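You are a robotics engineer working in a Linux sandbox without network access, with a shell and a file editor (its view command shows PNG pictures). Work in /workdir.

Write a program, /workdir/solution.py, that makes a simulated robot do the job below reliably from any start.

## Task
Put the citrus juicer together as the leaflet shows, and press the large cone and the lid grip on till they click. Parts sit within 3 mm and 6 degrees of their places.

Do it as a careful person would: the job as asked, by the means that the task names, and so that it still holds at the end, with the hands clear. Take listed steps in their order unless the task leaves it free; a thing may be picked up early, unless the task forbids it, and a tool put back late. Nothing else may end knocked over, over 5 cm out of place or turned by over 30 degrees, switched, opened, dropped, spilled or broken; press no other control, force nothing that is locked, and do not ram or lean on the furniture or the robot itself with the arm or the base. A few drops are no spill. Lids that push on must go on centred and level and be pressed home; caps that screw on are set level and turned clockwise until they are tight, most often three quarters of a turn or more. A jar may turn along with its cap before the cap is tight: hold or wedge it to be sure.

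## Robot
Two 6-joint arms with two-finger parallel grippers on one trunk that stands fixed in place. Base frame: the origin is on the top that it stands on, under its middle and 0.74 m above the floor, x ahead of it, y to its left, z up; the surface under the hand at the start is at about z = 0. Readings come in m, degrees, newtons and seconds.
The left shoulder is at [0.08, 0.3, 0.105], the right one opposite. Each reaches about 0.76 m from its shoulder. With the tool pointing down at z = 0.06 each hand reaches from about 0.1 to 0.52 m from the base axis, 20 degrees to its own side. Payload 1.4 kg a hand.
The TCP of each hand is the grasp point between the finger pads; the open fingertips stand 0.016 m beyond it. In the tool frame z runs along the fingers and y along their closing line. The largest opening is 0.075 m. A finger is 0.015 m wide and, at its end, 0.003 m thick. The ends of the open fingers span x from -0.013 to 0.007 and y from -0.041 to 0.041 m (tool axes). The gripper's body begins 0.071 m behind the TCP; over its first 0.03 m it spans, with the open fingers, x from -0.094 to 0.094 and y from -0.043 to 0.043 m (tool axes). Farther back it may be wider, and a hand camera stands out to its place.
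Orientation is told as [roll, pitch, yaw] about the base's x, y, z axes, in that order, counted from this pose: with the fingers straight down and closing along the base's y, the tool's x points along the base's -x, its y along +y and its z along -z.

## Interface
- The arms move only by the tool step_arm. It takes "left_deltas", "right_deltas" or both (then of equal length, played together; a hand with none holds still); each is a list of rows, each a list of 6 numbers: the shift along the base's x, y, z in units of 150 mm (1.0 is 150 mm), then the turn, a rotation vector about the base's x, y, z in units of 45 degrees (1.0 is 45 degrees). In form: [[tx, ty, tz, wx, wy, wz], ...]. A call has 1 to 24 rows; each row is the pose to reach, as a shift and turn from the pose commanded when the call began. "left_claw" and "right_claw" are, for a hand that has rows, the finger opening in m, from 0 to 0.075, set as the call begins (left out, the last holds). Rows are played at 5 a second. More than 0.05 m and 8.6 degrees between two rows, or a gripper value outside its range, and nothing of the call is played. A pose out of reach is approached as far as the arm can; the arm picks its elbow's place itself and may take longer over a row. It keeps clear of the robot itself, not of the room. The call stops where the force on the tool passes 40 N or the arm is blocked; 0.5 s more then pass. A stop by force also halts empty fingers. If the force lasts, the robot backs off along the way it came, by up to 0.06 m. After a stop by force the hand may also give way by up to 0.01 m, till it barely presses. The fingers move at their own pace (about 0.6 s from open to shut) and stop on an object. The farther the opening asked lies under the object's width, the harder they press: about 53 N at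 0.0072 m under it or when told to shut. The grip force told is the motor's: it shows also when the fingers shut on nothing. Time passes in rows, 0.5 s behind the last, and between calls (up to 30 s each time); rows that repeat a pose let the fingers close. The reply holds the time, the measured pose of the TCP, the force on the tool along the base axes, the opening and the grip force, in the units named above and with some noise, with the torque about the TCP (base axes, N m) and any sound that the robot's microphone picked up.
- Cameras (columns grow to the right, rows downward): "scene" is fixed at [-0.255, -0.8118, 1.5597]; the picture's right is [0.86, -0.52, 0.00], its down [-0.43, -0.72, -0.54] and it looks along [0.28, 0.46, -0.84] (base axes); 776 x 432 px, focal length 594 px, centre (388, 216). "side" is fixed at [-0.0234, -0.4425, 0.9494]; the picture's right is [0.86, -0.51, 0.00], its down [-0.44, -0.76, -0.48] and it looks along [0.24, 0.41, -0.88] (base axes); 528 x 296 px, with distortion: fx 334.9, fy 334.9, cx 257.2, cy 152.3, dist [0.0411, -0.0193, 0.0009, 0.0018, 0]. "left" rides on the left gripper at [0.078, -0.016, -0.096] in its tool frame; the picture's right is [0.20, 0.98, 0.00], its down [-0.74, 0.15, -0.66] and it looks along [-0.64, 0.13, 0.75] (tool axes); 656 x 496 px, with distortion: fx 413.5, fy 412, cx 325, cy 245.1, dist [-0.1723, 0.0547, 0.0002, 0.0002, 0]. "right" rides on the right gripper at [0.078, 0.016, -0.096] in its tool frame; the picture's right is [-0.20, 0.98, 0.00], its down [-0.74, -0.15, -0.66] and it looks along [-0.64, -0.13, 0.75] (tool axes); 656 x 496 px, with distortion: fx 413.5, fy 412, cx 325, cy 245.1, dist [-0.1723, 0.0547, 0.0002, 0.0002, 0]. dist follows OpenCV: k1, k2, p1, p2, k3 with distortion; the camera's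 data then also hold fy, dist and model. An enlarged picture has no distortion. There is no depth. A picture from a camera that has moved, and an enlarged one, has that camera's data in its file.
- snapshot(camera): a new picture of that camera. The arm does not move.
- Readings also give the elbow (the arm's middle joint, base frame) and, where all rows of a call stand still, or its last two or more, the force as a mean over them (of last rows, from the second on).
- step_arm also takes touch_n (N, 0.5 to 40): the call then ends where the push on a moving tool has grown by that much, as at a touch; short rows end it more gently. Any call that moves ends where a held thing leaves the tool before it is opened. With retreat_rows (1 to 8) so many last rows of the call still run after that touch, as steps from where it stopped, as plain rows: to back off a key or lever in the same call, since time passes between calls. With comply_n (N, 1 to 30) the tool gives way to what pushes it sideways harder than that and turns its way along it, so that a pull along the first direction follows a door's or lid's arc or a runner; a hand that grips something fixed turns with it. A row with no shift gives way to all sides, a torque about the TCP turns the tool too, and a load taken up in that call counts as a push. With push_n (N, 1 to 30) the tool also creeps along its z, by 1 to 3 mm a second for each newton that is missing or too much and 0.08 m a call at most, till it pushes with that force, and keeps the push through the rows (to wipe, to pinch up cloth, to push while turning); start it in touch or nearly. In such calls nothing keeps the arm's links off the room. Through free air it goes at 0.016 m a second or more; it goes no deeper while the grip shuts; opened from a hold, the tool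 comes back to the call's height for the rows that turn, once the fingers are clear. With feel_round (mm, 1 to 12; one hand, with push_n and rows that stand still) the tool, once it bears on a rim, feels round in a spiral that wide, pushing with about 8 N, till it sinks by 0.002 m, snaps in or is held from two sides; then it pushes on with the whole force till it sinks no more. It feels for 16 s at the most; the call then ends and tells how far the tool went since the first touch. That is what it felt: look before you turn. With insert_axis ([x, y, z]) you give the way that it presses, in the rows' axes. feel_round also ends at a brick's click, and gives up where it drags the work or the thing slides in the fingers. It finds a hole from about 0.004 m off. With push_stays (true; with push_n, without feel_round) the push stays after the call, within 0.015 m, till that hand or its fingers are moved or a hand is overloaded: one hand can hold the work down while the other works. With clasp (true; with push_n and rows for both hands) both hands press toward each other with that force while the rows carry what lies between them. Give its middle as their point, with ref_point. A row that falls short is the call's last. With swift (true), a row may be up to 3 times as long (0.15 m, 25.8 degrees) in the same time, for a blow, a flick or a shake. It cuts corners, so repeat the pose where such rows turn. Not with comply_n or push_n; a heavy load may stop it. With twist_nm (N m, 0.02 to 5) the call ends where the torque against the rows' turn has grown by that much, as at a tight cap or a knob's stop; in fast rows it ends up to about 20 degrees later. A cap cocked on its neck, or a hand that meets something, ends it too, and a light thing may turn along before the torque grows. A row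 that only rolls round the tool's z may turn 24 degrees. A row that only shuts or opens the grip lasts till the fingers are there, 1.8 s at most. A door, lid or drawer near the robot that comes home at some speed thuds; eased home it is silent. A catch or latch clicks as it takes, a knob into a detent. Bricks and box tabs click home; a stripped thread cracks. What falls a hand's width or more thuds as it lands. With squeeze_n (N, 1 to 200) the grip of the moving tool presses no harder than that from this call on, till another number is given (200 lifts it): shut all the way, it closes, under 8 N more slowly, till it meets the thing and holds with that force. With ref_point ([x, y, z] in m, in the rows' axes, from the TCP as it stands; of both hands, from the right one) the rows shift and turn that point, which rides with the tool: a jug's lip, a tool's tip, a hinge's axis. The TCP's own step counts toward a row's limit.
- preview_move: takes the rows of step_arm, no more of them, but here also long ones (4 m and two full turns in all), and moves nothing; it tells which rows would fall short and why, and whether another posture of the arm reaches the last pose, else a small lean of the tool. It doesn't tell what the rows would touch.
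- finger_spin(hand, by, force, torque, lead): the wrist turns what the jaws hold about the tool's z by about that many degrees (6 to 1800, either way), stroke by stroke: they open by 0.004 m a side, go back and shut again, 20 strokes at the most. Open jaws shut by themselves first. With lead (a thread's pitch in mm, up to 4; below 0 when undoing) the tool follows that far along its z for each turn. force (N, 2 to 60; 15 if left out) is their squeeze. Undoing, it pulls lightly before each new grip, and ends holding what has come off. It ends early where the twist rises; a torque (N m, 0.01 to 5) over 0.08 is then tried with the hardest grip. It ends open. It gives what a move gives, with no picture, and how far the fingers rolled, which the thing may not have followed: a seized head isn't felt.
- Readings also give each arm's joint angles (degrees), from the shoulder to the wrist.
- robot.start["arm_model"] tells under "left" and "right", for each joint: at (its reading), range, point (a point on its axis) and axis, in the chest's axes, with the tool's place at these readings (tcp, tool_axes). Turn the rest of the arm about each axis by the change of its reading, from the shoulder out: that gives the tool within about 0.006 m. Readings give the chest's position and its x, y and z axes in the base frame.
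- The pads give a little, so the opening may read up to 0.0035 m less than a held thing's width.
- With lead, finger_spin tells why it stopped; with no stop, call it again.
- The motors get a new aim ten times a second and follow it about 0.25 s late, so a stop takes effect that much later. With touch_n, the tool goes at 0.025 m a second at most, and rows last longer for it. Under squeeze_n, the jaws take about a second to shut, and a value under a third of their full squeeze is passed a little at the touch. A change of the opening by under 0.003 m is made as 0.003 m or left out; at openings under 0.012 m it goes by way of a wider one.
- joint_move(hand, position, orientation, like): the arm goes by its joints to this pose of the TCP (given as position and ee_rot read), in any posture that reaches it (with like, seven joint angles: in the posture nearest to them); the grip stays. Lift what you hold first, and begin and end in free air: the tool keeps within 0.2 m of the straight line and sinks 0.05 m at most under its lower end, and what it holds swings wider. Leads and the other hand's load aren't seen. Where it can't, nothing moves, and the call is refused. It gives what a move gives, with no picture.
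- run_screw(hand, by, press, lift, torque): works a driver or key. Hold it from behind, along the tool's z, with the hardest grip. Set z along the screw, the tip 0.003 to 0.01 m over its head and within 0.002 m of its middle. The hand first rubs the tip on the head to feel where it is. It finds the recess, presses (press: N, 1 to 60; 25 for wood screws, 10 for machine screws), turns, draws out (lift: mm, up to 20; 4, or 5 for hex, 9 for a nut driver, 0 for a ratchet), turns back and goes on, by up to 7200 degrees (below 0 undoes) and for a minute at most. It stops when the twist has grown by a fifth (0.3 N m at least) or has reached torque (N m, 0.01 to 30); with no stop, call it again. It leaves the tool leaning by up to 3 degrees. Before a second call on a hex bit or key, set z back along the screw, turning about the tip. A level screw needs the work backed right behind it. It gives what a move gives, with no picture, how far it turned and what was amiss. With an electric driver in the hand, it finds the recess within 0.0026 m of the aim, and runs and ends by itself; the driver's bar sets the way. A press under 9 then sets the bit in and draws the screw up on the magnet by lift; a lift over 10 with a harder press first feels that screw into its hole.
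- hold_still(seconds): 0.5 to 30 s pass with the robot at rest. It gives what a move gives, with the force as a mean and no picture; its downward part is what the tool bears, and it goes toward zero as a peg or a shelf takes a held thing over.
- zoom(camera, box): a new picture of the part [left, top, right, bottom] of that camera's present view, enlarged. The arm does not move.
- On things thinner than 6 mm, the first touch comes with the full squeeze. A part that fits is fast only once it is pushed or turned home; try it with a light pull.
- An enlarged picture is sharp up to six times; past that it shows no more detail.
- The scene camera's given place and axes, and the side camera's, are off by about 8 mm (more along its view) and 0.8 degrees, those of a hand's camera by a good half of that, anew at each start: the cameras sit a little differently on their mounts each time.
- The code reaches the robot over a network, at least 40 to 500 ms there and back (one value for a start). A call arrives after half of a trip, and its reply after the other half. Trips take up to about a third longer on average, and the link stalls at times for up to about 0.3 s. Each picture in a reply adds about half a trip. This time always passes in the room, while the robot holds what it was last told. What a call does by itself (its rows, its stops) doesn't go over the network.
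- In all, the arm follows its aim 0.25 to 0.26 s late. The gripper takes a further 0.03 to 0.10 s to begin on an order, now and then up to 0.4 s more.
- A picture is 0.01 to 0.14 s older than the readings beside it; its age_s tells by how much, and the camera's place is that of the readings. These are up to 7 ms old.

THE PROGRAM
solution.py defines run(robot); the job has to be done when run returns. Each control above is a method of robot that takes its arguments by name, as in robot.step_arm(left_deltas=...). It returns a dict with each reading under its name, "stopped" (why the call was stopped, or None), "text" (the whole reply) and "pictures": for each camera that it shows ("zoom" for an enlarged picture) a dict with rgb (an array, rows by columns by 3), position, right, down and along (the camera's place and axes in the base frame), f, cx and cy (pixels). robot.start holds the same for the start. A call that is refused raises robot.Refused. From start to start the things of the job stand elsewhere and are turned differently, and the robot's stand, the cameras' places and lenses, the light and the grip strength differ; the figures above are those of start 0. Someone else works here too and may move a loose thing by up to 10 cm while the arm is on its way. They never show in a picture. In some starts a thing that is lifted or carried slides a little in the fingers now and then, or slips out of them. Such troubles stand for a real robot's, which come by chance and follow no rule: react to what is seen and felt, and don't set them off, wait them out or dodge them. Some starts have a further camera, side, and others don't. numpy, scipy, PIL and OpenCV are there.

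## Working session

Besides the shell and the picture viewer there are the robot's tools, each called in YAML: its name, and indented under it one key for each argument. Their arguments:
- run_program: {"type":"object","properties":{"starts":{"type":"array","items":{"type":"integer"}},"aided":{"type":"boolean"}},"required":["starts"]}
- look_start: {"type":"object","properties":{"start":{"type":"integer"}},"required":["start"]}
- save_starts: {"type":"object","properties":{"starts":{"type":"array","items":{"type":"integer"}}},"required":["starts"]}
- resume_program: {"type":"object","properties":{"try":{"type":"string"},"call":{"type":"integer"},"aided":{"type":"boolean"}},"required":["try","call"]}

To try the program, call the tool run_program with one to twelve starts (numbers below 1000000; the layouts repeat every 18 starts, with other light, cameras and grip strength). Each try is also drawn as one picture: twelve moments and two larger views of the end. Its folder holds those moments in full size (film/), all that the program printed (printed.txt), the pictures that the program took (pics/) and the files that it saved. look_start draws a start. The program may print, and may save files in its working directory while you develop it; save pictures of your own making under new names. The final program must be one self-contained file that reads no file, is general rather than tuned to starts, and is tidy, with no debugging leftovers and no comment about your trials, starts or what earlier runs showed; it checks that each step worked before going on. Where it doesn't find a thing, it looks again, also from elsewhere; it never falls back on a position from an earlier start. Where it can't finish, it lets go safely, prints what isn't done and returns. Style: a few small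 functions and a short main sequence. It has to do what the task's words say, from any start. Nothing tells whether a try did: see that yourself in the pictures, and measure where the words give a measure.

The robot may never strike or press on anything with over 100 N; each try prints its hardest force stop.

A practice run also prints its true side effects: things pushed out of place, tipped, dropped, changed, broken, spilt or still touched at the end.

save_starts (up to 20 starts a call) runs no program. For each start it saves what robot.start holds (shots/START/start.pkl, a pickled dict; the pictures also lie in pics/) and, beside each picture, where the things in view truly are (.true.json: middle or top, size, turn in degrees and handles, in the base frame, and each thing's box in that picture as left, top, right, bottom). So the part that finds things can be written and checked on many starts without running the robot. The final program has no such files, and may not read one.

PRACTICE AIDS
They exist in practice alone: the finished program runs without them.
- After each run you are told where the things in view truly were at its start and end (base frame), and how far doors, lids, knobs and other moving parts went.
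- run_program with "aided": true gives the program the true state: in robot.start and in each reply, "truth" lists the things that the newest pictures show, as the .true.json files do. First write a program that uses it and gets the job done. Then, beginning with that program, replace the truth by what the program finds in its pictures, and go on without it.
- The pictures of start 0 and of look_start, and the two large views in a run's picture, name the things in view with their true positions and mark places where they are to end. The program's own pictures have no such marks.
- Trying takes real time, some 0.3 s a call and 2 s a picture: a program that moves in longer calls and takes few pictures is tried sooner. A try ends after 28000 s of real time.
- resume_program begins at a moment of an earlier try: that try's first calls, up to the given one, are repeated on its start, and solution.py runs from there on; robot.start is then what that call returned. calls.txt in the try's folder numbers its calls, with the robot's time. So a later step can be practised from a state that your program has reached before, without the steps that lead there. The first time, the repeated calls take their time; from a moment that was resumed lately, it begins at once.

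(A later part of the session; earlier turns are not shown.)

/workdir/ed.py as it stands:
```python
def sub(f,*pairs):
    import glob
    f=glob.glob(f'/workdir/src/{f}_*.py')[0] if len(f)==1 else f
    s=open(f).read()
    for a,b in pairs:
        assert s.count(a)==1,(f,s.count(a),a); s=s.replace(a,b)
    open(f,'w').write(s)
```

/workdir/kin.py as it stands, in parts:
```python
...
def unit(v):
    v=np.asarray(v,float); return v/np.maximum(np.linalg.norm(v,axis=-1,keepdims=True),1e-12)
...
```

```bash
cd /workdir && python - <<'E'
from ed import sub
sub('a',('''        self.skin = np.unique((shares @ corners[hull.simplices]).reshape(-1, 3).round(4), axis=0)

    def gaps(self, points):
        return (points @ self.planes[:, :3].T + self.planes[:, 3]).max(-1)
''','''        self.skin = np.unique((shares @ corners[hull.simplices]).reshape(-1, 3).round(4), axis=0)
        self.bounds = np.vstack([self.planes, np.c_[AROUND, -(corners @ AROUND.T).max(0)]])

    def gaps(self, points):
        """About how far points are from it, and never farther."""
        return (points @ self.bounds[:, :3].T + self.bounds[:, 3]).max(-1)
'''),
('''class Solid:
''','''AROUND = unit(np.array([way for way in itertools.product((-1, 0, 1), repeat=3) if any(way)]))


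class Solid:
'''))
sub('f',('''        lack = ((ample - [room.gaps(joints, width) for joints in path]) / (ample - least)).max(0).clip(0)
        if lack.max() < 1 and norm(lack) < best_cost - .05:
            best, best_cost = path, norm(lack)
        if best_cost < .2:
            break
''','''        lack = ((ample - [room.gaps(joints, width) for joints in path]) / (ample - least)).clip(0)
        cost = (lack ** 4).sum() + .001 * len(path)
        if lack.max() < 1 and cost < best_cost:
            best, best_cost = path, cost
        if lack.max() < .25:
            break
'''))
E
export OMP_NUM_THREADS=1; (timeout 560 python t38.py 0 5 8 9 1 3 4 17 > v/n1.txt 2>&1 &  timeout 560 python t38.py 14 16 2 6 7 10 11 12 13 15 > v/n2.txt 2>&1; wait); cat v/n1.txt v/n2.txt
```

```text
0 shaf 51/14 | jug 69/34 | coll 58/30 | stra 67/29 | disc 65/30 | cone 72/29 | cone 40/34 | lid 24/32 | grip 64/31 49 rows 930
5 shaf 52/14 | jug 69/35 | coll 40/33 | stra 69/30 | disc 56/28 | cone 38/26 | cone 40/25 | lid 37/36 | grip 65/56 139 rows 963
8 shaf 48/24 | jug 69/38 | coll 45/27 | stra 44/32 | disc 66/30 | cone 38/25 | cone 38/30 | lid 50/31 | grip 55/34 46 rows 999
9 shaf 56/20 | jug 69/34 | coll 69/34 | stra 65/37 | disc 59/30 | cone 38/29 | cone 42/27 | lid 33/38 | grip 63/56 43 rows 953
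1 shaf 48/21 | jug 68/38 | coll 43/27 | stra 68/30 | disc 33/31 | cone 66/29 | cone 39/31 | lid 34/31 | grip 64/62 95 rows 979
3 shaf 48/23 | jug 67/41 | coll 46/28 | stra 54/40 | disc 63/30 | cone 62/31 | cone 41/29 | lid 59/32 | grip 56/34 53 rows 973
4 shaf 52/14 | jug 67/36 | coll 35/27 | stra 58/33 | disc 63/29 | cone 52/33 | cone 37/26 | lid 38/30 | grip 61/35 53 rows 919
17 shaf 56/16 | jug 69/32 | coll 40/27 | stra 69/34 | disc 65/29 | cone 38/25 | cone 38/28 | lid 58/32 | grip 65/32 46 rows 867
14 shaf 48/21 | jug 33/32 | coll 43/48 | stra 37/32 | disc 48/31 | cone 38/22 | cone 40/34 | lid 59/36 | grip 63/38 51 rows 1066
16 shaf 48/14 | jug 62/37 | coll 66/30 | stra 69/31 | disc 60/29 | cone 38/21 | cone 39/29 | lid 53/36 | grip 66/35 45 rows 899
2 shaf 44/13 | jug 66/36 | coll 36/26 | stra 61/34 | disc 63/29 | cone 38/23 | cone 38/29 | lid 63/32 | grip 62/33 45 rows 922
6 shaf 49/14 | jug 61/36 | coll 66/31 | stra 48/32 | disc 39/27 | cone 38/24 | cone 38/25 | lid 17/35 | grip 62/35 49 rows 934
7 shaf 46/20 | jug 61/34 | coll 60/28 | stra 70/29 | disc 62/28 | cone 38/20 | cone 38/26 | lid 46/33 | grip 67/36 46 rows 894
10 shaf 61/18 | jug 69/32 | coll 38/28 | stra 68/32 | disc 33/34 | cone 68/31 | cone 38/31 | lid 48/35 | grip 65/34 41 rows 878
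11 shaf 46/19 | jug 61/34 | coll 60/30 | stra 68/46 | disc 34/27 | cone 38/27 | cone 39/26 | lid 54/36 | grip 67/35 48 rows 957
12 shaf 44/12 | jug 67/31 | coll 47/38 | stra 54/33 | disc 61/29 | cone 38/21 | cone 37/26 | lid 69/31 | grip 34/29 53 rows 910
13 shaf 52/15 | jug 66/34 | coll 40/28 | stra 65/31 | disc 52/29 | cone 38/28 | cone 39/28 | lid 50/34 | grip 68/36 45 rows 894
15 shaf 50/14 | jug 67/38 | coll 68/31 | stra 67/30 | disc 63/29 | cone 38/25 | cone 40/30 | lid 66/33 | grip 65/32 47 rows 905
```

```bash
cd /workdir && ls && cat mk.sh && wc -l src/*.py && ls runs | tail -15
```

```text
a.txt
at.sh
b.txt
cal.pkl
dev.py
devfoot.py
e1.py
e2.py
e3.py
e4.py
e5.py
e6.py
ed.py
finger.pkl
finger2.pkl
fr.py
fr2.py
gaps.py
hand.py
kin.py
lg.sh
mk.sh
mont.py
mv.py
off.py
off2.py
part.sh
pics
runs
shapes0.py
shots
show.py
sm.py
solution.py
src
src_old1
src_old2
src_old3
src_old4
src_old5
st1.py
start0
t1.py
t10.py
t11.py
t12.py
t13.py
t14.py
t15.py
t16.py
t17.py
t18.py
t19.py
t2.py
t20.py
t21.py
t3.py
t30.py
t31.py
t32.py
t32a.txt
t32b.txt
t33.py
t34.py
t35.py
t36.py
t37.py
t38.py
t39.py
t4.py
t5.py
t6.py
t7.py
t8.py
t9.py
tr.py
u.py
v
vis.py
x1.py
x2.py
x3.py
x4.py
x5.py
#!/bin/sh
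# mk.sh [final]: build solution.py from src/
cd /workdir; cat src/[a-h]_*.py > solution.py; [ "$1" = final ] || cat devfoot.py $1 >> solution.py; python -m pyflakes solution.py 2>/dev/null | head; python -c "import ast;ast.parse(open('solution.py').read())"
  238 src/a_geometry.py
   70 src/b_parts.py
  174 src/c_vision.py
  199 src/d_belief.py
  214 src/e_arm.py
  281 src/f_plan.py
  183 src/g_search.py
  288 src/h_job.py
 1647 total
024_start86
024_start88
024_start89
025_start101
025_start104
025_start106
025_start52
025_start90
025_start91
025_start93
025_start94
025_start95
025_start96
025_start98
025_start99
```

```bash
cd /workdir && cat src/a_*.py src/b_*.py src/c_*.py
```

```text
"""Put the citrus juicer together with two arms.

Every part is found by fitting its outline to the pictures of the hand cameras. One Kalman filter
holds the parts' poses and the errors of the arms' readings. One arm carries each part to the
juicer while the other watches from the side; the part is lined up by both cameras, lowered by
touch, and checked before the next one is fetched.
"""
import contextlib
import itertools
from collections import namedtuple

import cv2
import numpy as np
from numpy.linalg import inv, norm
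from scipy.linalg import block_diag
from scipy.spatial import ConvexHull
from scipy.spatial.transform import Rotation

X, Y, Z = np.eye(3)
DEG = np.pi / 180
RANDOM = np.random.default_rng(0)


class Setback(Exception):
    """A step did not work out."""


# ---------------------------------------------------------------- geometry

def unit(v):
    return v / np.maximum(norm(v, axis=-1, keepdims=True), 1e-12)


def skew(v):
    return np.cross(np.eye(3), np.asarray(v)[..., None, :])


def pose(turn=(0, 0, 0), shift=(0, 0, 0)):
    """4 x 4 poses from rotation vectors and shifts."""
    turn, shift = np.broadcast_arrays(np.asarray(turn, float), shift)
    k, angle = skew(unit(turn)), norm(turn, axis=-1)[..., None, None]
    at = np.zeros(turn.shape[:-1] + (4, 4))
    at[..., :3, :3] = np.eye(3) + np.sin(angle) * k + (1 - np.cos(angle)) * k @ k
    at[..., :3, 3], at[..., 3, 3] = shift, 1
    return at


def framed(axes, origin):
    """The pose with these three axes."""
    return pose(Rotation.from_matrix(np.transpose(axes)).as_rotvec(), origin)


def raised(at, height):
    return pose(shift=np.multiply.outer(height, Z)) @ at


def apply(at, points):
    return points @ at[:3, :3].T + at[:3, 3]


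def change(before, after):
    """Shifts and rotation vectors that lead from poses to poses."""
    turn = after[..., :3, :3] @ before[..., :3, :3].swapaxes(-1, -2)
    turn = Rotation.from_matrix(turn.reshape(-1, 3, 3)).as_rotvec().reshape(turn.shape[:-1])
    return np.concatenate([after[..., :3, 3] - before[..., :3, 3], turn], -1)


def changed(at, step, centre=None):
    """The pose after shifts and turns about a point, by default its origin."""
    centre = at[:3, 3] if centre is None else centre
    return pose(step[..., 3:], centre + step[..., :3]) @ pose(shift=-centre) @ at


def adjoint(at):
    """Maps a small shift and turn in a frame's own axes to the world's axes and origin."""
    turn = at[:3, :3]
    return np.block([[turn, skew(at[:3, 3]) @ turn], [np.zeros((3, 3)), turn]])


def angle_between(a, b):
    return np.arctan2(norm(np.cross(a, b)), a @ b)


def turn_between(a, b):
    return unit(np.cross(a, b)) * angle_between(a, b)


def pointing(bearing, tilt):
    """Tool poses whose fingers lean by tilt from straight down toward a bearing."""
    return pose(np.multiply.outer(bearing, Z)) @ pose(np.multiply.outer(np.pi - tilt, Y))


def eased(count):
    """Shares of a way that begin and end gently."""
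    return (1 - np.cos(np.pi * np.arange(1, count + 1) / count)) / 2


def grid(*values):
    """All combinations of the values, one array for each."""
    return [a.ravel() for a in np.meshgrid(*values, indexing='ij')]


AROUND = unit(np.array([way for way in itertools.product((-1, 0, 1), repeat=3) if any(way)]))


class Solid:
    """The convex hull of some corners."""

    def __init__(self, corners):
        hull = ConvexHull(corners)
        self.corners, self.planes = corners[hull.vertices], np.unique(hull.equations.round(6), axis=0)
        shares = np.array([(i, j, 4 - i - j) for i in range(5) for j in range(5 - i)]) / 4
        self.skin = np.unique((shares @ corners[hull.simplices]).reshape(-1, 3).round(4), axis=0)
        self.bounds = np.vstack([self.planes, np.c_[AROUND, -(corners @ AROUND.T).max(0)]])

    def gaps(self, points):
        """About how far points are from it, and never farther."""
        return (points @ self.bounds[:, :3].T + self.bounds[:, 3]).max(-1)

    def hides(self, points, eye):
        near, far = (p @ self.planes[:, :3].T + self.planes[:, 3] - .001 for p in (points, eye))
        cut = near / np.where(near == far, 1e-9, near - far)
        enter = np.where(near > 0, np.where(far < 0, cut, 2), 0).max(-1)
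        return enter < np.where((far > 0) & (near <= 0), cut, 1).min(-1)


def box(*spans):
    return Solid(np.column_stack(grid(*spans)) / 1000)


class Shape:
    """A solid of revolution. outline: (radius, height, weight of that ring as an edge) in mm, from
    the bottom outward, up and inward again. lines: further edges, as (weight, chain of points).
    sure: the least share of its edges that a picture of it shows. tube: its lines are this thick."""

    def __init__(self, outline, lines=(), sure=.5, clear=False, smooth=True, tube=0, tint=None):
        outline = np.array(outline, float)
        self.rz, self.weights = outline[:, :2] / 1000, outline[:, 2]
        self.sure, self.clear, self.smooth, self.tube, self.keyed = sure, clear, smooth, tube / 1000, bool(lines)
        self.radius, self.height = self.rz.max(0)
        self.size, self.tint = max(self.radius, self.height / 2), tint
        self.grain = np.clip(self.radius / 16, .0015, .003)
        self.normals = unit(np.diff(self.rz, axis=0)[:, ::-1] * [1, -1])
        chains = [(weight, np.array(chain) / 1000) for weight, chain in lines]
        self.lines = [(weight, a, b) for weight, chain in chains for a, b in zip(chain, chain[1:])]
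        self.skin = self.surface()
        ways = np.vstack([self.ring(1, z, 12, 0)[:, :3] for z in (-3, 0, 3)])
        self.hull = Solid(self.skin[(self.skin @ ways.T).argmax(0)])
        self.envelope = np.vstack([self.ring(norm(self.skin[:, :2], axis=1).max() + .008, z, 12, 0)[:, :3]
                                   for z in (-.008, self.height + .008)])

    def surface(self):
        """Points all over the shape."""
        rz = np.vstack([np.linspace(a, b, int(norm(b - a) / .008) + 2)[:-1]
                        for a, b in zip(self.rz, self.rz[1:])])
        rings = [self.ring(r, z, int(r * 700) + 6, 0)[:, :3] for r, z in rz]
        lines = [np.linspace(a, b, 5) + way * self.tube / 2 for _, a, b in self.lines for way in (X, Y, Z, -Y, -Z)]
        return np.vstack(lines if self.tube else rings + lines[::5])

    @staticmethod
    def ring(r, z, count, weight):
        a = np.linspace(0, 2 * np.pi, count, endpoint=False)
        c, s, one = np.cos(a), np.sin(a), np.ones(count)
        return np.c_[r * c, r * s, z * one, -s, c, 0 * one, weight * one]

    def edges(self, eye):
        """Points, directions and weights of the edges for an eye, all in the shape's frame."""
        gap = self.size / 14
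        found = []
        for i, ((r, z), weight) in enumerate(zip(self.rz, self.weights)):
            ring = self.ring(r, z, int(np.clip(2 * np.pi * r / gap, 30, 80)), weight)
            if self.smooth and not self.clear and 0 < i < len(self.normals):
                sight = np.c_[unit(ring[:, :2]) @ eye[:2] - r, eye[2] - ring[:, 2]]
                ring[(sight @ self.normals[i - 1]) * (sight @ self.normals[i]) < 0, 6] = 1
            found.append(ring[ring[:, 6] > 0])
        for weight, a, b in self.straight_edges(eye):
            count = max(int(norm(b - a) / gap + .8), 2)
            along = (np.arange(count)[:, None] + .5) / count
            found.append(np.c_[a + along * (b - a), np.tile(np.r_[unit(b - a), weight], (count, 1))])
        found = np.vstack(found)
        if not self.clear:
            found = found[~self.hides(found[:, :3], eye)]
        return found[:, :3], found[:, 3:6], found[:, 6]

    def straight_edges(self, eye):
        """Its lines, and those along which its outer faces turn away from the eye."""
        if self.tube:
            return [(weight, *(np.array([a, b]) + side * self.tube * unit(np.cross(b - a, eye - a))))
                    for weight, a, b in self.lines for side in (.5, -.5)]
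        lines = list(self.lines)
        for a, b, (nr, nz) in zip(self.rz, self.rz[1:], self.normals):
            c = (nr * a[0] - nz * (eye[2] - a[1])) / max(nr * np.hypot(*eye[:2]), 1e-9)
            if self.smooth and nr > .1 and abs(c) < 1:
                for t in np.arctan2(eye[1], eye[0]) + np.array([1, -1]) * np.arccos(c):
                    lines.append((1, *(np.array([r * np.cos(t), r * np.sin(t), z]) for r, z in (a, b))))
        return lines

    def hides(self, points, eye):
        """Which of the points lie behind the solid."""
        ray = unit(eye - points)
        p = points + ray * .0012 + unit(points * [1, 1, 0]) * 5e-5
        (r0, z0), (r1, z1) = self.rz[:-1].T, self.rz[1:].T
        z1 = np.where(z1 == z0, z0 + 1e-6, z1)
        slope = (r1 - r0) / (z1 - z0)
        r, dr = r0 + slope * (p[:, 2:] - z0), slope * ray[:, 2:]
        a = (ray[:, :2] ** 2).sum(1)[:, None] - dr * dr
        b = (ray[:, :2] * p[:, :2]).sum(1)[:, None] - r * dr
        c = (p[:, :2] ** 2).sum(1)[:, None] - r * r
        hidden = np.zeros(len(p), bool)
        with np.errstate(invalid='ignore', divide='ignore'):
            for sign in (1, -1):
                t = (-b + sign * np.sqrt(b * b - a * c)) / a
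                z = p[:, 2:] + t * ray[:, 2:]
                hidden |= ((t > 0) & ((z - z0) * (z - z1) <= 0)).any(1)
        return hidden

    def middle(self, at):
        return apply(at, Z * self.height / 2)

    def sample(self, at):
        """Some sixty points of its skin."""
        return apply(at, self.skin[::len(self.skin) // 60 + 1])

    def resting(self, tilt, bearing=0.):
        """The pose in which it lies on the table, tilted toward a bearing, with its middle over the origin."""
        at = pose(Z * bearing) @ pose(Y * tilt)
        return pose(shift=-np.r_[self.middle(at)[:2], apply(at, self.skin)[:, 2].min()]) @ at

    def tilts(self):
        """The tilts other than upright at which it can lie."""
        hull = ConvexHull(np.vstack([self.rz, self.rz * [-1, 1]]))
        centre, found = np.array([0, self.skin[:, 2].mean()]), []
        for (a, b), (nr, nz, _) in zip(hull.points[hull.simplices], hull.equations):
            if nr > -1e-6 and nz > -.99 and -.1 < (centre - a) @ (b - a) / norm(b - a) ** 2 < 1.1 and norm(b - a) > .009:
                found.append(np.arctan2(abs(nr), -nz))
        return found


# ---------------------------------------------------------------- the parts and the hand (mm)

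def hexagon(across, z):
    corners = np.arange(30, 391, 60) * DEG
    return np.c_[np.cos(corners), np.sin(corners), np.ones(7)] * [across / 3 ** .5, across / 3 ** .5, z]


# tints: the logarithms of red to green and of green to blue, and how far each may be off
GREEN, YELLOW, ORANGE = ((-.45, .6), (.25, .4)), ((.2, 1.2), (.17, .55)), ((.62, .85), (.2, .4))

BASE = Shape([(0, 0, 0), (73, 0, 0), (73.6, 3, 1), (74.4, 10, 1), (75, 19, 0), (68.7, 55.3, 1),
              (12.7, 55.3, 1), (12.7, 73.4, 0), (11.5, 75, .5), (0, 75, 0)])
SOCKET = Shape([(0, 0, 0), (12.7, 0, 1), (12.7, 18.1, .3), (11.5, 19.7, .5), (0, 19.7, 0)],
               lines=[(2, hexagon(13, 19.7))], sure=.35)
SHAFT = Shape([(0, 0, 0), (6, 3, 0), (6, 105, 0), (4, 108, 0), (0, 108, 0)], smooth=False,
              lines=[(1, pair) for pair in zip(hexagon(12, 3)[:6], hexagon(12, 105))]
              + [(1, hexagon(8, 108)), (1, hexagon(12, 105))])
HOLDER = Shape([(0, 0, 0), (10.5, 0, 1), (10.5, 25, 1), (7.5, 25, 0), (7.5, 0, 0)])
RACKED_SHAFT = Shape([(0, 0, 0), (10.5, 0, .5), (10.5, 25, .5), (6.6, 25, 0), (6.6, 105, 0), (4, 108, .5), (0, 108, 0)])
JUG = Shape([(14.4, 0, .3), (66.1, 0, 1), (76.5, 84.5, 1), (74.1, 84.5, 1), (63.6, 3.8, 1),
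             (17.2, 3.8, .5), (17.2, 53.6, 1), (14.4, 53.6, .5)], sure=.3, clear=True)
HANDLE = Shape([(0, 0, 0), (60, 84, 0)], clear=True, tube=11, sure=.3,
               lines=[(1, [(77, 0, 71), (98, 0, 71), (108, 0, 60), (103, 0, 32), (92, 0, 23), (71, 0, 23)])])
COLLAR = Shape([(7.85, 8.3, 0), (17.6, 8.3, 0), (17.6, 0, 1), (22.5, 0, 1), (22.5, 12.8, 1), (7.85, 12.8, 1),
                (7.85, 8.3, 1)], tint=GREEN)
STRAINER = Shape([(7.6, 0, 0), (61.4, 0, 1), (72, 14, 0), (72, 20.4, 0), (79.5, 20.4, 1), (79.5, 40, 1),
                  (76.5, 40, 1), (76.5, 26.4, .5), (68.9, 25, 0), (68.9, 13, .5), (59, 2.8, 0),
                  (7.6, 2.8, 1), (7.6, 0, 0)])
DISC = Shape([(0, 0, 0), (54, 0, 1), (54, 2.4, 1), (16, 2.6, .5), (16, 16.5, 1), (7.7, 16.5, 1), (7.7, 0, 0)],
             tint=YELLOW)
SMALL_CONE = Shape([(0, 0, 0), (27.3, 0, 1), (27.3, 2.5, 1), (21.3, 2.5, .3), (21.3, 11.4, 0), (18.8, 24.2, 0),
                    (10.9, 38.8, 0), (3.3, 45.9, 0), (0, 45.9, 0)], tint=YELLOW)
LARGE_CONE = Shape([(0, 0, 0), (29.5, 0, 1), (29.5, 12, .3), (25.8, 28.2, 0), (15.5, 47.3, 0),
                    (2.8, 58.4, 0), (0, 58.4, 0)], tint=ORANGE)
LID = Shape([(80.5, 0, 0), (83.5, .3, 1), (83.5, 10.1, 1), (76.4, 12.9, .5), (66.2, 40.5, .5), (40, 57.6, .5),
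             (15.1, 58.5, 0), (15.1, 60.8, 1), (6.7, 60.8, .5), (6.7, 74, 1), (0, 74, 0)], sure=.4, clear=True)
GRIP = Shape([(0, 13, 0), (7, 13, 0), (7, 0, 1), (12, 0, 1), (12, 5.9, .1), (16.15, 11.05, .2),
              (16.15, 21.1, 1), (0, 21.1, 0)], tint=ORANGE)

# pinch: radius, height and width of the place where it is held. gape: how much wider the fingers open.
# host: the part that it meets first. bed: the one that centres it in the end.
# entry, seat: heights of its foot over the base's foot where it meets its host and where it ends.
Design = namedtuple('Design', 'name shape pinch host bed entry seat weight gape hexagon click',
                    defaults=(.2, .02, False, False))
STEPS = [Design('shaft', SHAFT, (0, .085, .012), 'socket', 'socket', .075, .055, hexagon=True),
         Design('jug', JUG, (0, .043, .0344), 'shaft', 'base', .163, .0553, weight=2.5),
         Design('collar', COLLAR, (0, .009, .045), 'shaft', 'jug', .1565, .1022),
         Design('strainer', STRAINER, (.078, .035, .003), 'shaft', 'base', .163, .1195, weight=1),
         Design('pulp disc', DISC, (0, .0116, .032), 'shaft', 'strainer', .163, .1232),
         Design('small cone', SMALL_CONE, (0, .0125, .042), 'shaft', 'pulp disc', .163, .1394, gape=.009,
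                hexagon=True),
         Design('large cone', LARGE_CONE, (0, .009, .059), 'small cone', 'small cone', .185, .1433, click=True),
         Design('lid', LID, (0, .071, .0134), 'strainer', 'strainer', .1595, .1525, weight=1, gape=.011),
         Design('lid grip', GRIP, (0, .0165, .0323), 'lid', 'lid', .2265, .2135, click=True)]

FINGER_EDGE = np.array([(6.5, 18.3, -38), (6.2, 7.55, -11.7), (5.9, 2.8, 15.7), (5.5, .2, 16), (-5.4, .2, 15.9),
                        (-18.2, .2, 1.5), (-50, 2.2, -35)])
OPEN_FINGERS = Shape([(0, -20, 0), (20, 0, 0)], clear=True, smooth=False,
                     lines=[(1, (FINGER_EDGE + [0, 37.5, 0]) * [1, side, 1]) for side in (1, -1)])
FINGER = np.array([(6, 0, 16), (6, 3, 16), (-6, 0, 16), (-6, 3, 16), (8, 26, -52), (-92, 0, -47),
                   (-92, 27, -47), (8, 0, -71), (8, 27, -71), (-92, 0, -71), (-92, 27, -71)]) / 1000
FINGERS = [Solid(FINGER * [1, side, 1]) for side in (1, -1)]
HAND = [box((-94, 10), (-50, 50), (-101, -66)), box((-80, -8), (-35, 35), (-200, -100))]
CAMERA = box((-15, 15), (-15, 15), (-22, 6))
LINK = box((-32, 32), (-32, 32), (-32, 32))
POST = Shape([(0, 0, 0), (50, 0, 0), (30, 100, 0), (30, 500, 0)])
PAD = .011
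WIDEST = .075


# ---------------------------------------------------------------- fitting shapes to pictures

Edges = namedtuple('Edges', 'points uv normal weight pull')
Fit = namedtuple('Fit', 'score at cov edges')


class View:
    """A pinhole camera, the things that may stand in its way, and perhaps its picture."""

    def __init__(self, at, f, centre, size, rgb=None):
        self.at, self.f, self.centre, self.size, self.rgb = at, f, np.array(centre), np.array(size), rgb
        self.blockers, self.maps = [], {}
        if rgb is not None:
            self.smooth = cv2.GaussianBlur(rgb.astype(np.float32), (0, 0), 1.)

    def project(self, points):
        local = apply(inv(self.at), points)
        return self.centre + self.f * local[..., :2] / np.maximum(local[..., 2:], .001)

    def depth(self, point):
        return (point - self.at[:3, 3]) @ self.at[:3, 2]

    def along(self, shape, at, across, deep):
        """Covariance of a pose that is known within across, but within deep along the line of sight."""
        ray = unit(shape.middle(at) - self.at[:3, 3])
        return loose(across, 6 * DEG) + block_diag(np.outer(ray, ray) * deep ** 2, np.zeros((3, 3)))

    def frames(self, points, margin=0.):
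        """Which points lie within the picture, or within a margin of it."""
        slack = margin * self.f / np.maximum(self.depth(points), .1)[:, None]
        return (abs(self.project(points) - self.size / 2) < self.size / 2 - 4 + slack).all(1)

    def shows(self, points):
        free = self.frames(points)
        for solid, at in self.blockers:
            back = inv(at)
            free[free] = ~solid.hides(apply(back, points[free]), apply(back, self.at[:3, 3]))
        return free

    def sample(self, uv):
        return cv2.remap(self.smooth, uv.astype(np.float32), None, cv2.INTER_LINEAR,
                         borderMode=cv2.BORDER_REPLICATE)

    def edges(self, shape, at):
        """The edges of a shape that the view shows. pull: how far each moves along its normal
        for a shift and a turn of the shape about its middle."""
        points, ways, weights = shape.edges(apply(inv(at), self.at[:3, 3]))
        points, ways = apply(at, points), ways @ at[:3, :3].T
        free = self.shows(points)
        points, ways, weights = points[free], ways[free], weights[free]
        uv = self.project(points)
        tangent = (self.project(points + 1e-5 * ways) - uv) / 1e-5
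        normal = unit(tangent[:, ::-1] * [1, -1])
        pull = np.stack([((self.project(points + 1e-5 * e) - uv) * normal).sum(1) / 1e-5 for e in (X, Y, Z)], 1)
        weights = weights * np.minimum(1, 2 * norm(tangent, axis=1) / norm(pull, axis=1))
        return Edges(points, uv, normal, weights, np.c_[pull, np.cross(points - shape.middle(at), pull)])

    def edge_maps(self, scale):
        """For twelve directions, where an edge across that direction stands out in the picture, shrunk by scale."""
        if scale not in self.maps:
            small = cv2.resize(self.smooth, None, fx=scale, fy=scale, interpolation=cv2.INTER_AREA)
            gx, gy = (cv2.Sobel(small, cv2.CV_32F, i, 1 - i) / 8 for i in (1, 0))
            total = (gx * gx + gy * gy).sum(2)
            strength = total / (total + (small.mean(2) + 20) / 16)
            ways = [np.float32(((gx * np.cos(a) + gy * np.sin(a)) ** 2).sum(2) / (total + 1e-6)) ** 8 * strength
                    for a in np.arange(12) * 15 * DEG]
            self.maps[scale] = np.pad([cv2.GaussianBlur(way, (0, 0), 1) - cv2.GaussianBlur(way, (0, 0), 3)
                                       for way in ways], ((0, 0), (1, 1), (1, 1)))
        return self.maps[scale]

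    def matches(self, shape, at, shifts):
        """Roughly how well the shape's edges match the picture at each shift from a pose."""
        edges, depth = self.edges(shape, at), self.depth(shape.middle(at))
        if edges.weight.sum() < 10 or depth < .05:
            return np.zeros(len(shifts))
        scale = min(1., 2 ** (np.round(2 * np.log2(depth / (self.f * shape.grain))) / 2))
        maps, every = self.edge_maps(scale), slice(None, None, len(edges.uv) // 120 + 1)
        uv = (self.project(edges.points[every] + shifts[:, None]) + .5) * scale + 1
        u, v = np.clip(uv, 0, np.array(maps.shape[:0:-1]) - 1).astype(int).transpose(2, 0, 1)
        way = np.round(np.arctan2(*edges.normal[every].T[::-1]) / (15 * DEG)).astype(int) % 12
        return maps[way, v, u] @ edges.weight[every] / edges.weight[every].sum()

    def tinted(self, shape, uv):
        """How near the picture's colour at these pixels is to the shape's, from 0 to 1."""
        if shape.tint is None:
            return np.ones(uv.shape[:-1])
        levels = np.log(self.sample(uv) + 8)
        return np.exp(-.5 * (((levels[..., :2] - levels[..., 1:] - shape.tint[0]) / shape.tint[1]) ** 2).sum(-1) ** 2)

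    def overlap(self, shape, at):
        """How well a shape's silhouette and the patch of its colour cover each other, from 0 to 1."""
        if shape.tint is None:
            return 1.
        outline = self.project(apply(at, shape.skin))
        spread = np.linspace(-.65, .65, 50) * np.ptp(outline, axis=0).max()
        uv = (outline.min(0) + outline.max(0)) / 2 + np.column_stack(grid(spread, spread))
        inside = (np.c_[uv, np.ones(len(uv))] @ ConvexHull(outline).equations.T).max(1) < 0
        colour = self.tinted(shape, uv[None])[0] > .4
        return (inside & colour).sum() / (inside | colour).sum()


def edge_peaks(view, uv, normal, reach, count):
    """Offsets along the normals and strengths (0 to 1) of the picture's edges near each pixel."""
    offsets = np.arange(-reach - 2, reach + 3.)
    tangent = normal[:, ::-1] * [1, -1]
    line = uv[:, None] + offsets[:, None] * normal[:, None]
    strips = np.stack([view.sample(line + k * tangent[:, None]) for k in (-3, -1, 1, 3)])
    level = np.sqrt(strips.mean((0, 3))[:, 1:-1] + 20) / 12
    rise = norm((strips[:, :, 2:] - strips[:, :, :-2]).mean(0), axis=2) / 2 / level
    drift = norm((strips[2:] - strips[:2]).mean(0)[:, 1:-1], axis=2) / 4 / level
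    left, mid, right = rise[:, :-2], rise[:, 1:-1], rise[:, 2:]
    peak = (mid >= left) & (mid > right) & (mid > 2 * drift[:, 1:-1])
    where = offsets[2:-2] + .5 * (left - right) / np.minimum(left - 2 * mid + right, -1e-6)
    strength = peak * (mid ** 2 / (mid ** 2 + 4) + .02 * np.log1p(mid)) / 1.08
    best = np.argsort(-strength, axis=1)[:, :count]
    return np.take_along_axis(where, best, 1), np.take_along_axis(strength, best, 1)


def agreement(moves, where, strength, width):
    """For trial moves of the edge points: the support by the best edge of the picture, and its offset."""
    support = strength * np.exp(-.5 * ((where - moves[..., None]) / width) ** 2)
    best = support.argmax(-1)[..., None]
    return support.max(-1), np.take_along_axis(np.broadcast_to(where, support.shape), best, -1)[..., 0]


def fit(view, shape, guess, doubt):
    """Fit a shape's edges to a view, from a guess with this covariance of shift and turn.
    The score is the share of the edges that were found."""
    root = np.linalg.cholesky(doubt)
    at, done, fine = guess, np.zeros(6), max(.8, view.f / 2500)
    for trials, scale in ((120, 1), (40, .3), (1, 0), (1, 0)):
        _, uv, normal, weight, pull = view.edges(shape, at)
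        if weight.sum() < 10:
            return Fit(0, guess, doubt, 0)
        pull = pull @ root
        play = np.percentile(norm(pull, axis=1), 80) * scale
        where, strength = edge_peaks(view, uv, normal, int(np.clip(2.5 * play, 4, 90)), 8 if scale else 3)
        steps = RANDOM.normal(size=(trials, 6)) * scale * (np.arange(trials) > 0)[:, None]
        for width in np.geomspace(max(play / 3, 1.5 * fine), fine, 7):
            support, offset = agreement(steps @ pull.T, where, strength, width)
            w = support * weight / (3 * width) ** 2
            info = (w[:, None] * pull.T) @ pull + np.eye(6)
            steps = np.linalg.solve(info, ((w * offset) @ pull - done)[..., None])[..., 0]
        score = agreement(steps @ pull.T, where, strength, 1.3 * fine)[0] @ weight / weight.sum()
        best = np.argmax(score - .004 * ((steps + done) ** 2).sum(1))
        at, done = changed(at, root @ steps[best], shape.middle(at)), done + steps[best]
    return Fit(score[best], at, root @ inv(info[best]) @ root.T, weight.sum())


def peaks(scores, places, apart, count):
    """The indices of the best scores whose places lie well apart."""
    scores, found = scores.copy(), []
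    while len(found) < count and scores.max() > 0:
        found.append(scores.argmax())
        scores[norm(places - places[found[-1]], axis=1) < apart] = 0
    return found


def likely_shifts(view, shape, guess, reach, plane):
    """Three poses, shifted along two axes by up to reach, at which the shape's edges match best."""
    steps = np.arange(-reach, reach, 1.2 * shape.grain)
    shifts = np.column_stack(grid(steps, steps)) @ plane
    return [pose(shift=shifts[i]) @ guess for i in peaks(view.matches(shape, guess, shifts), shifts, .008, 3)]


def loose(shift, turn):
    """Covariance of a pose that is known this well."""
    return np.diag(np.r_[[shift] * 3, [turn] * 3] ** 2)


def best_fit(fits):
    return max(fits, key=lambda found: found.score)
```

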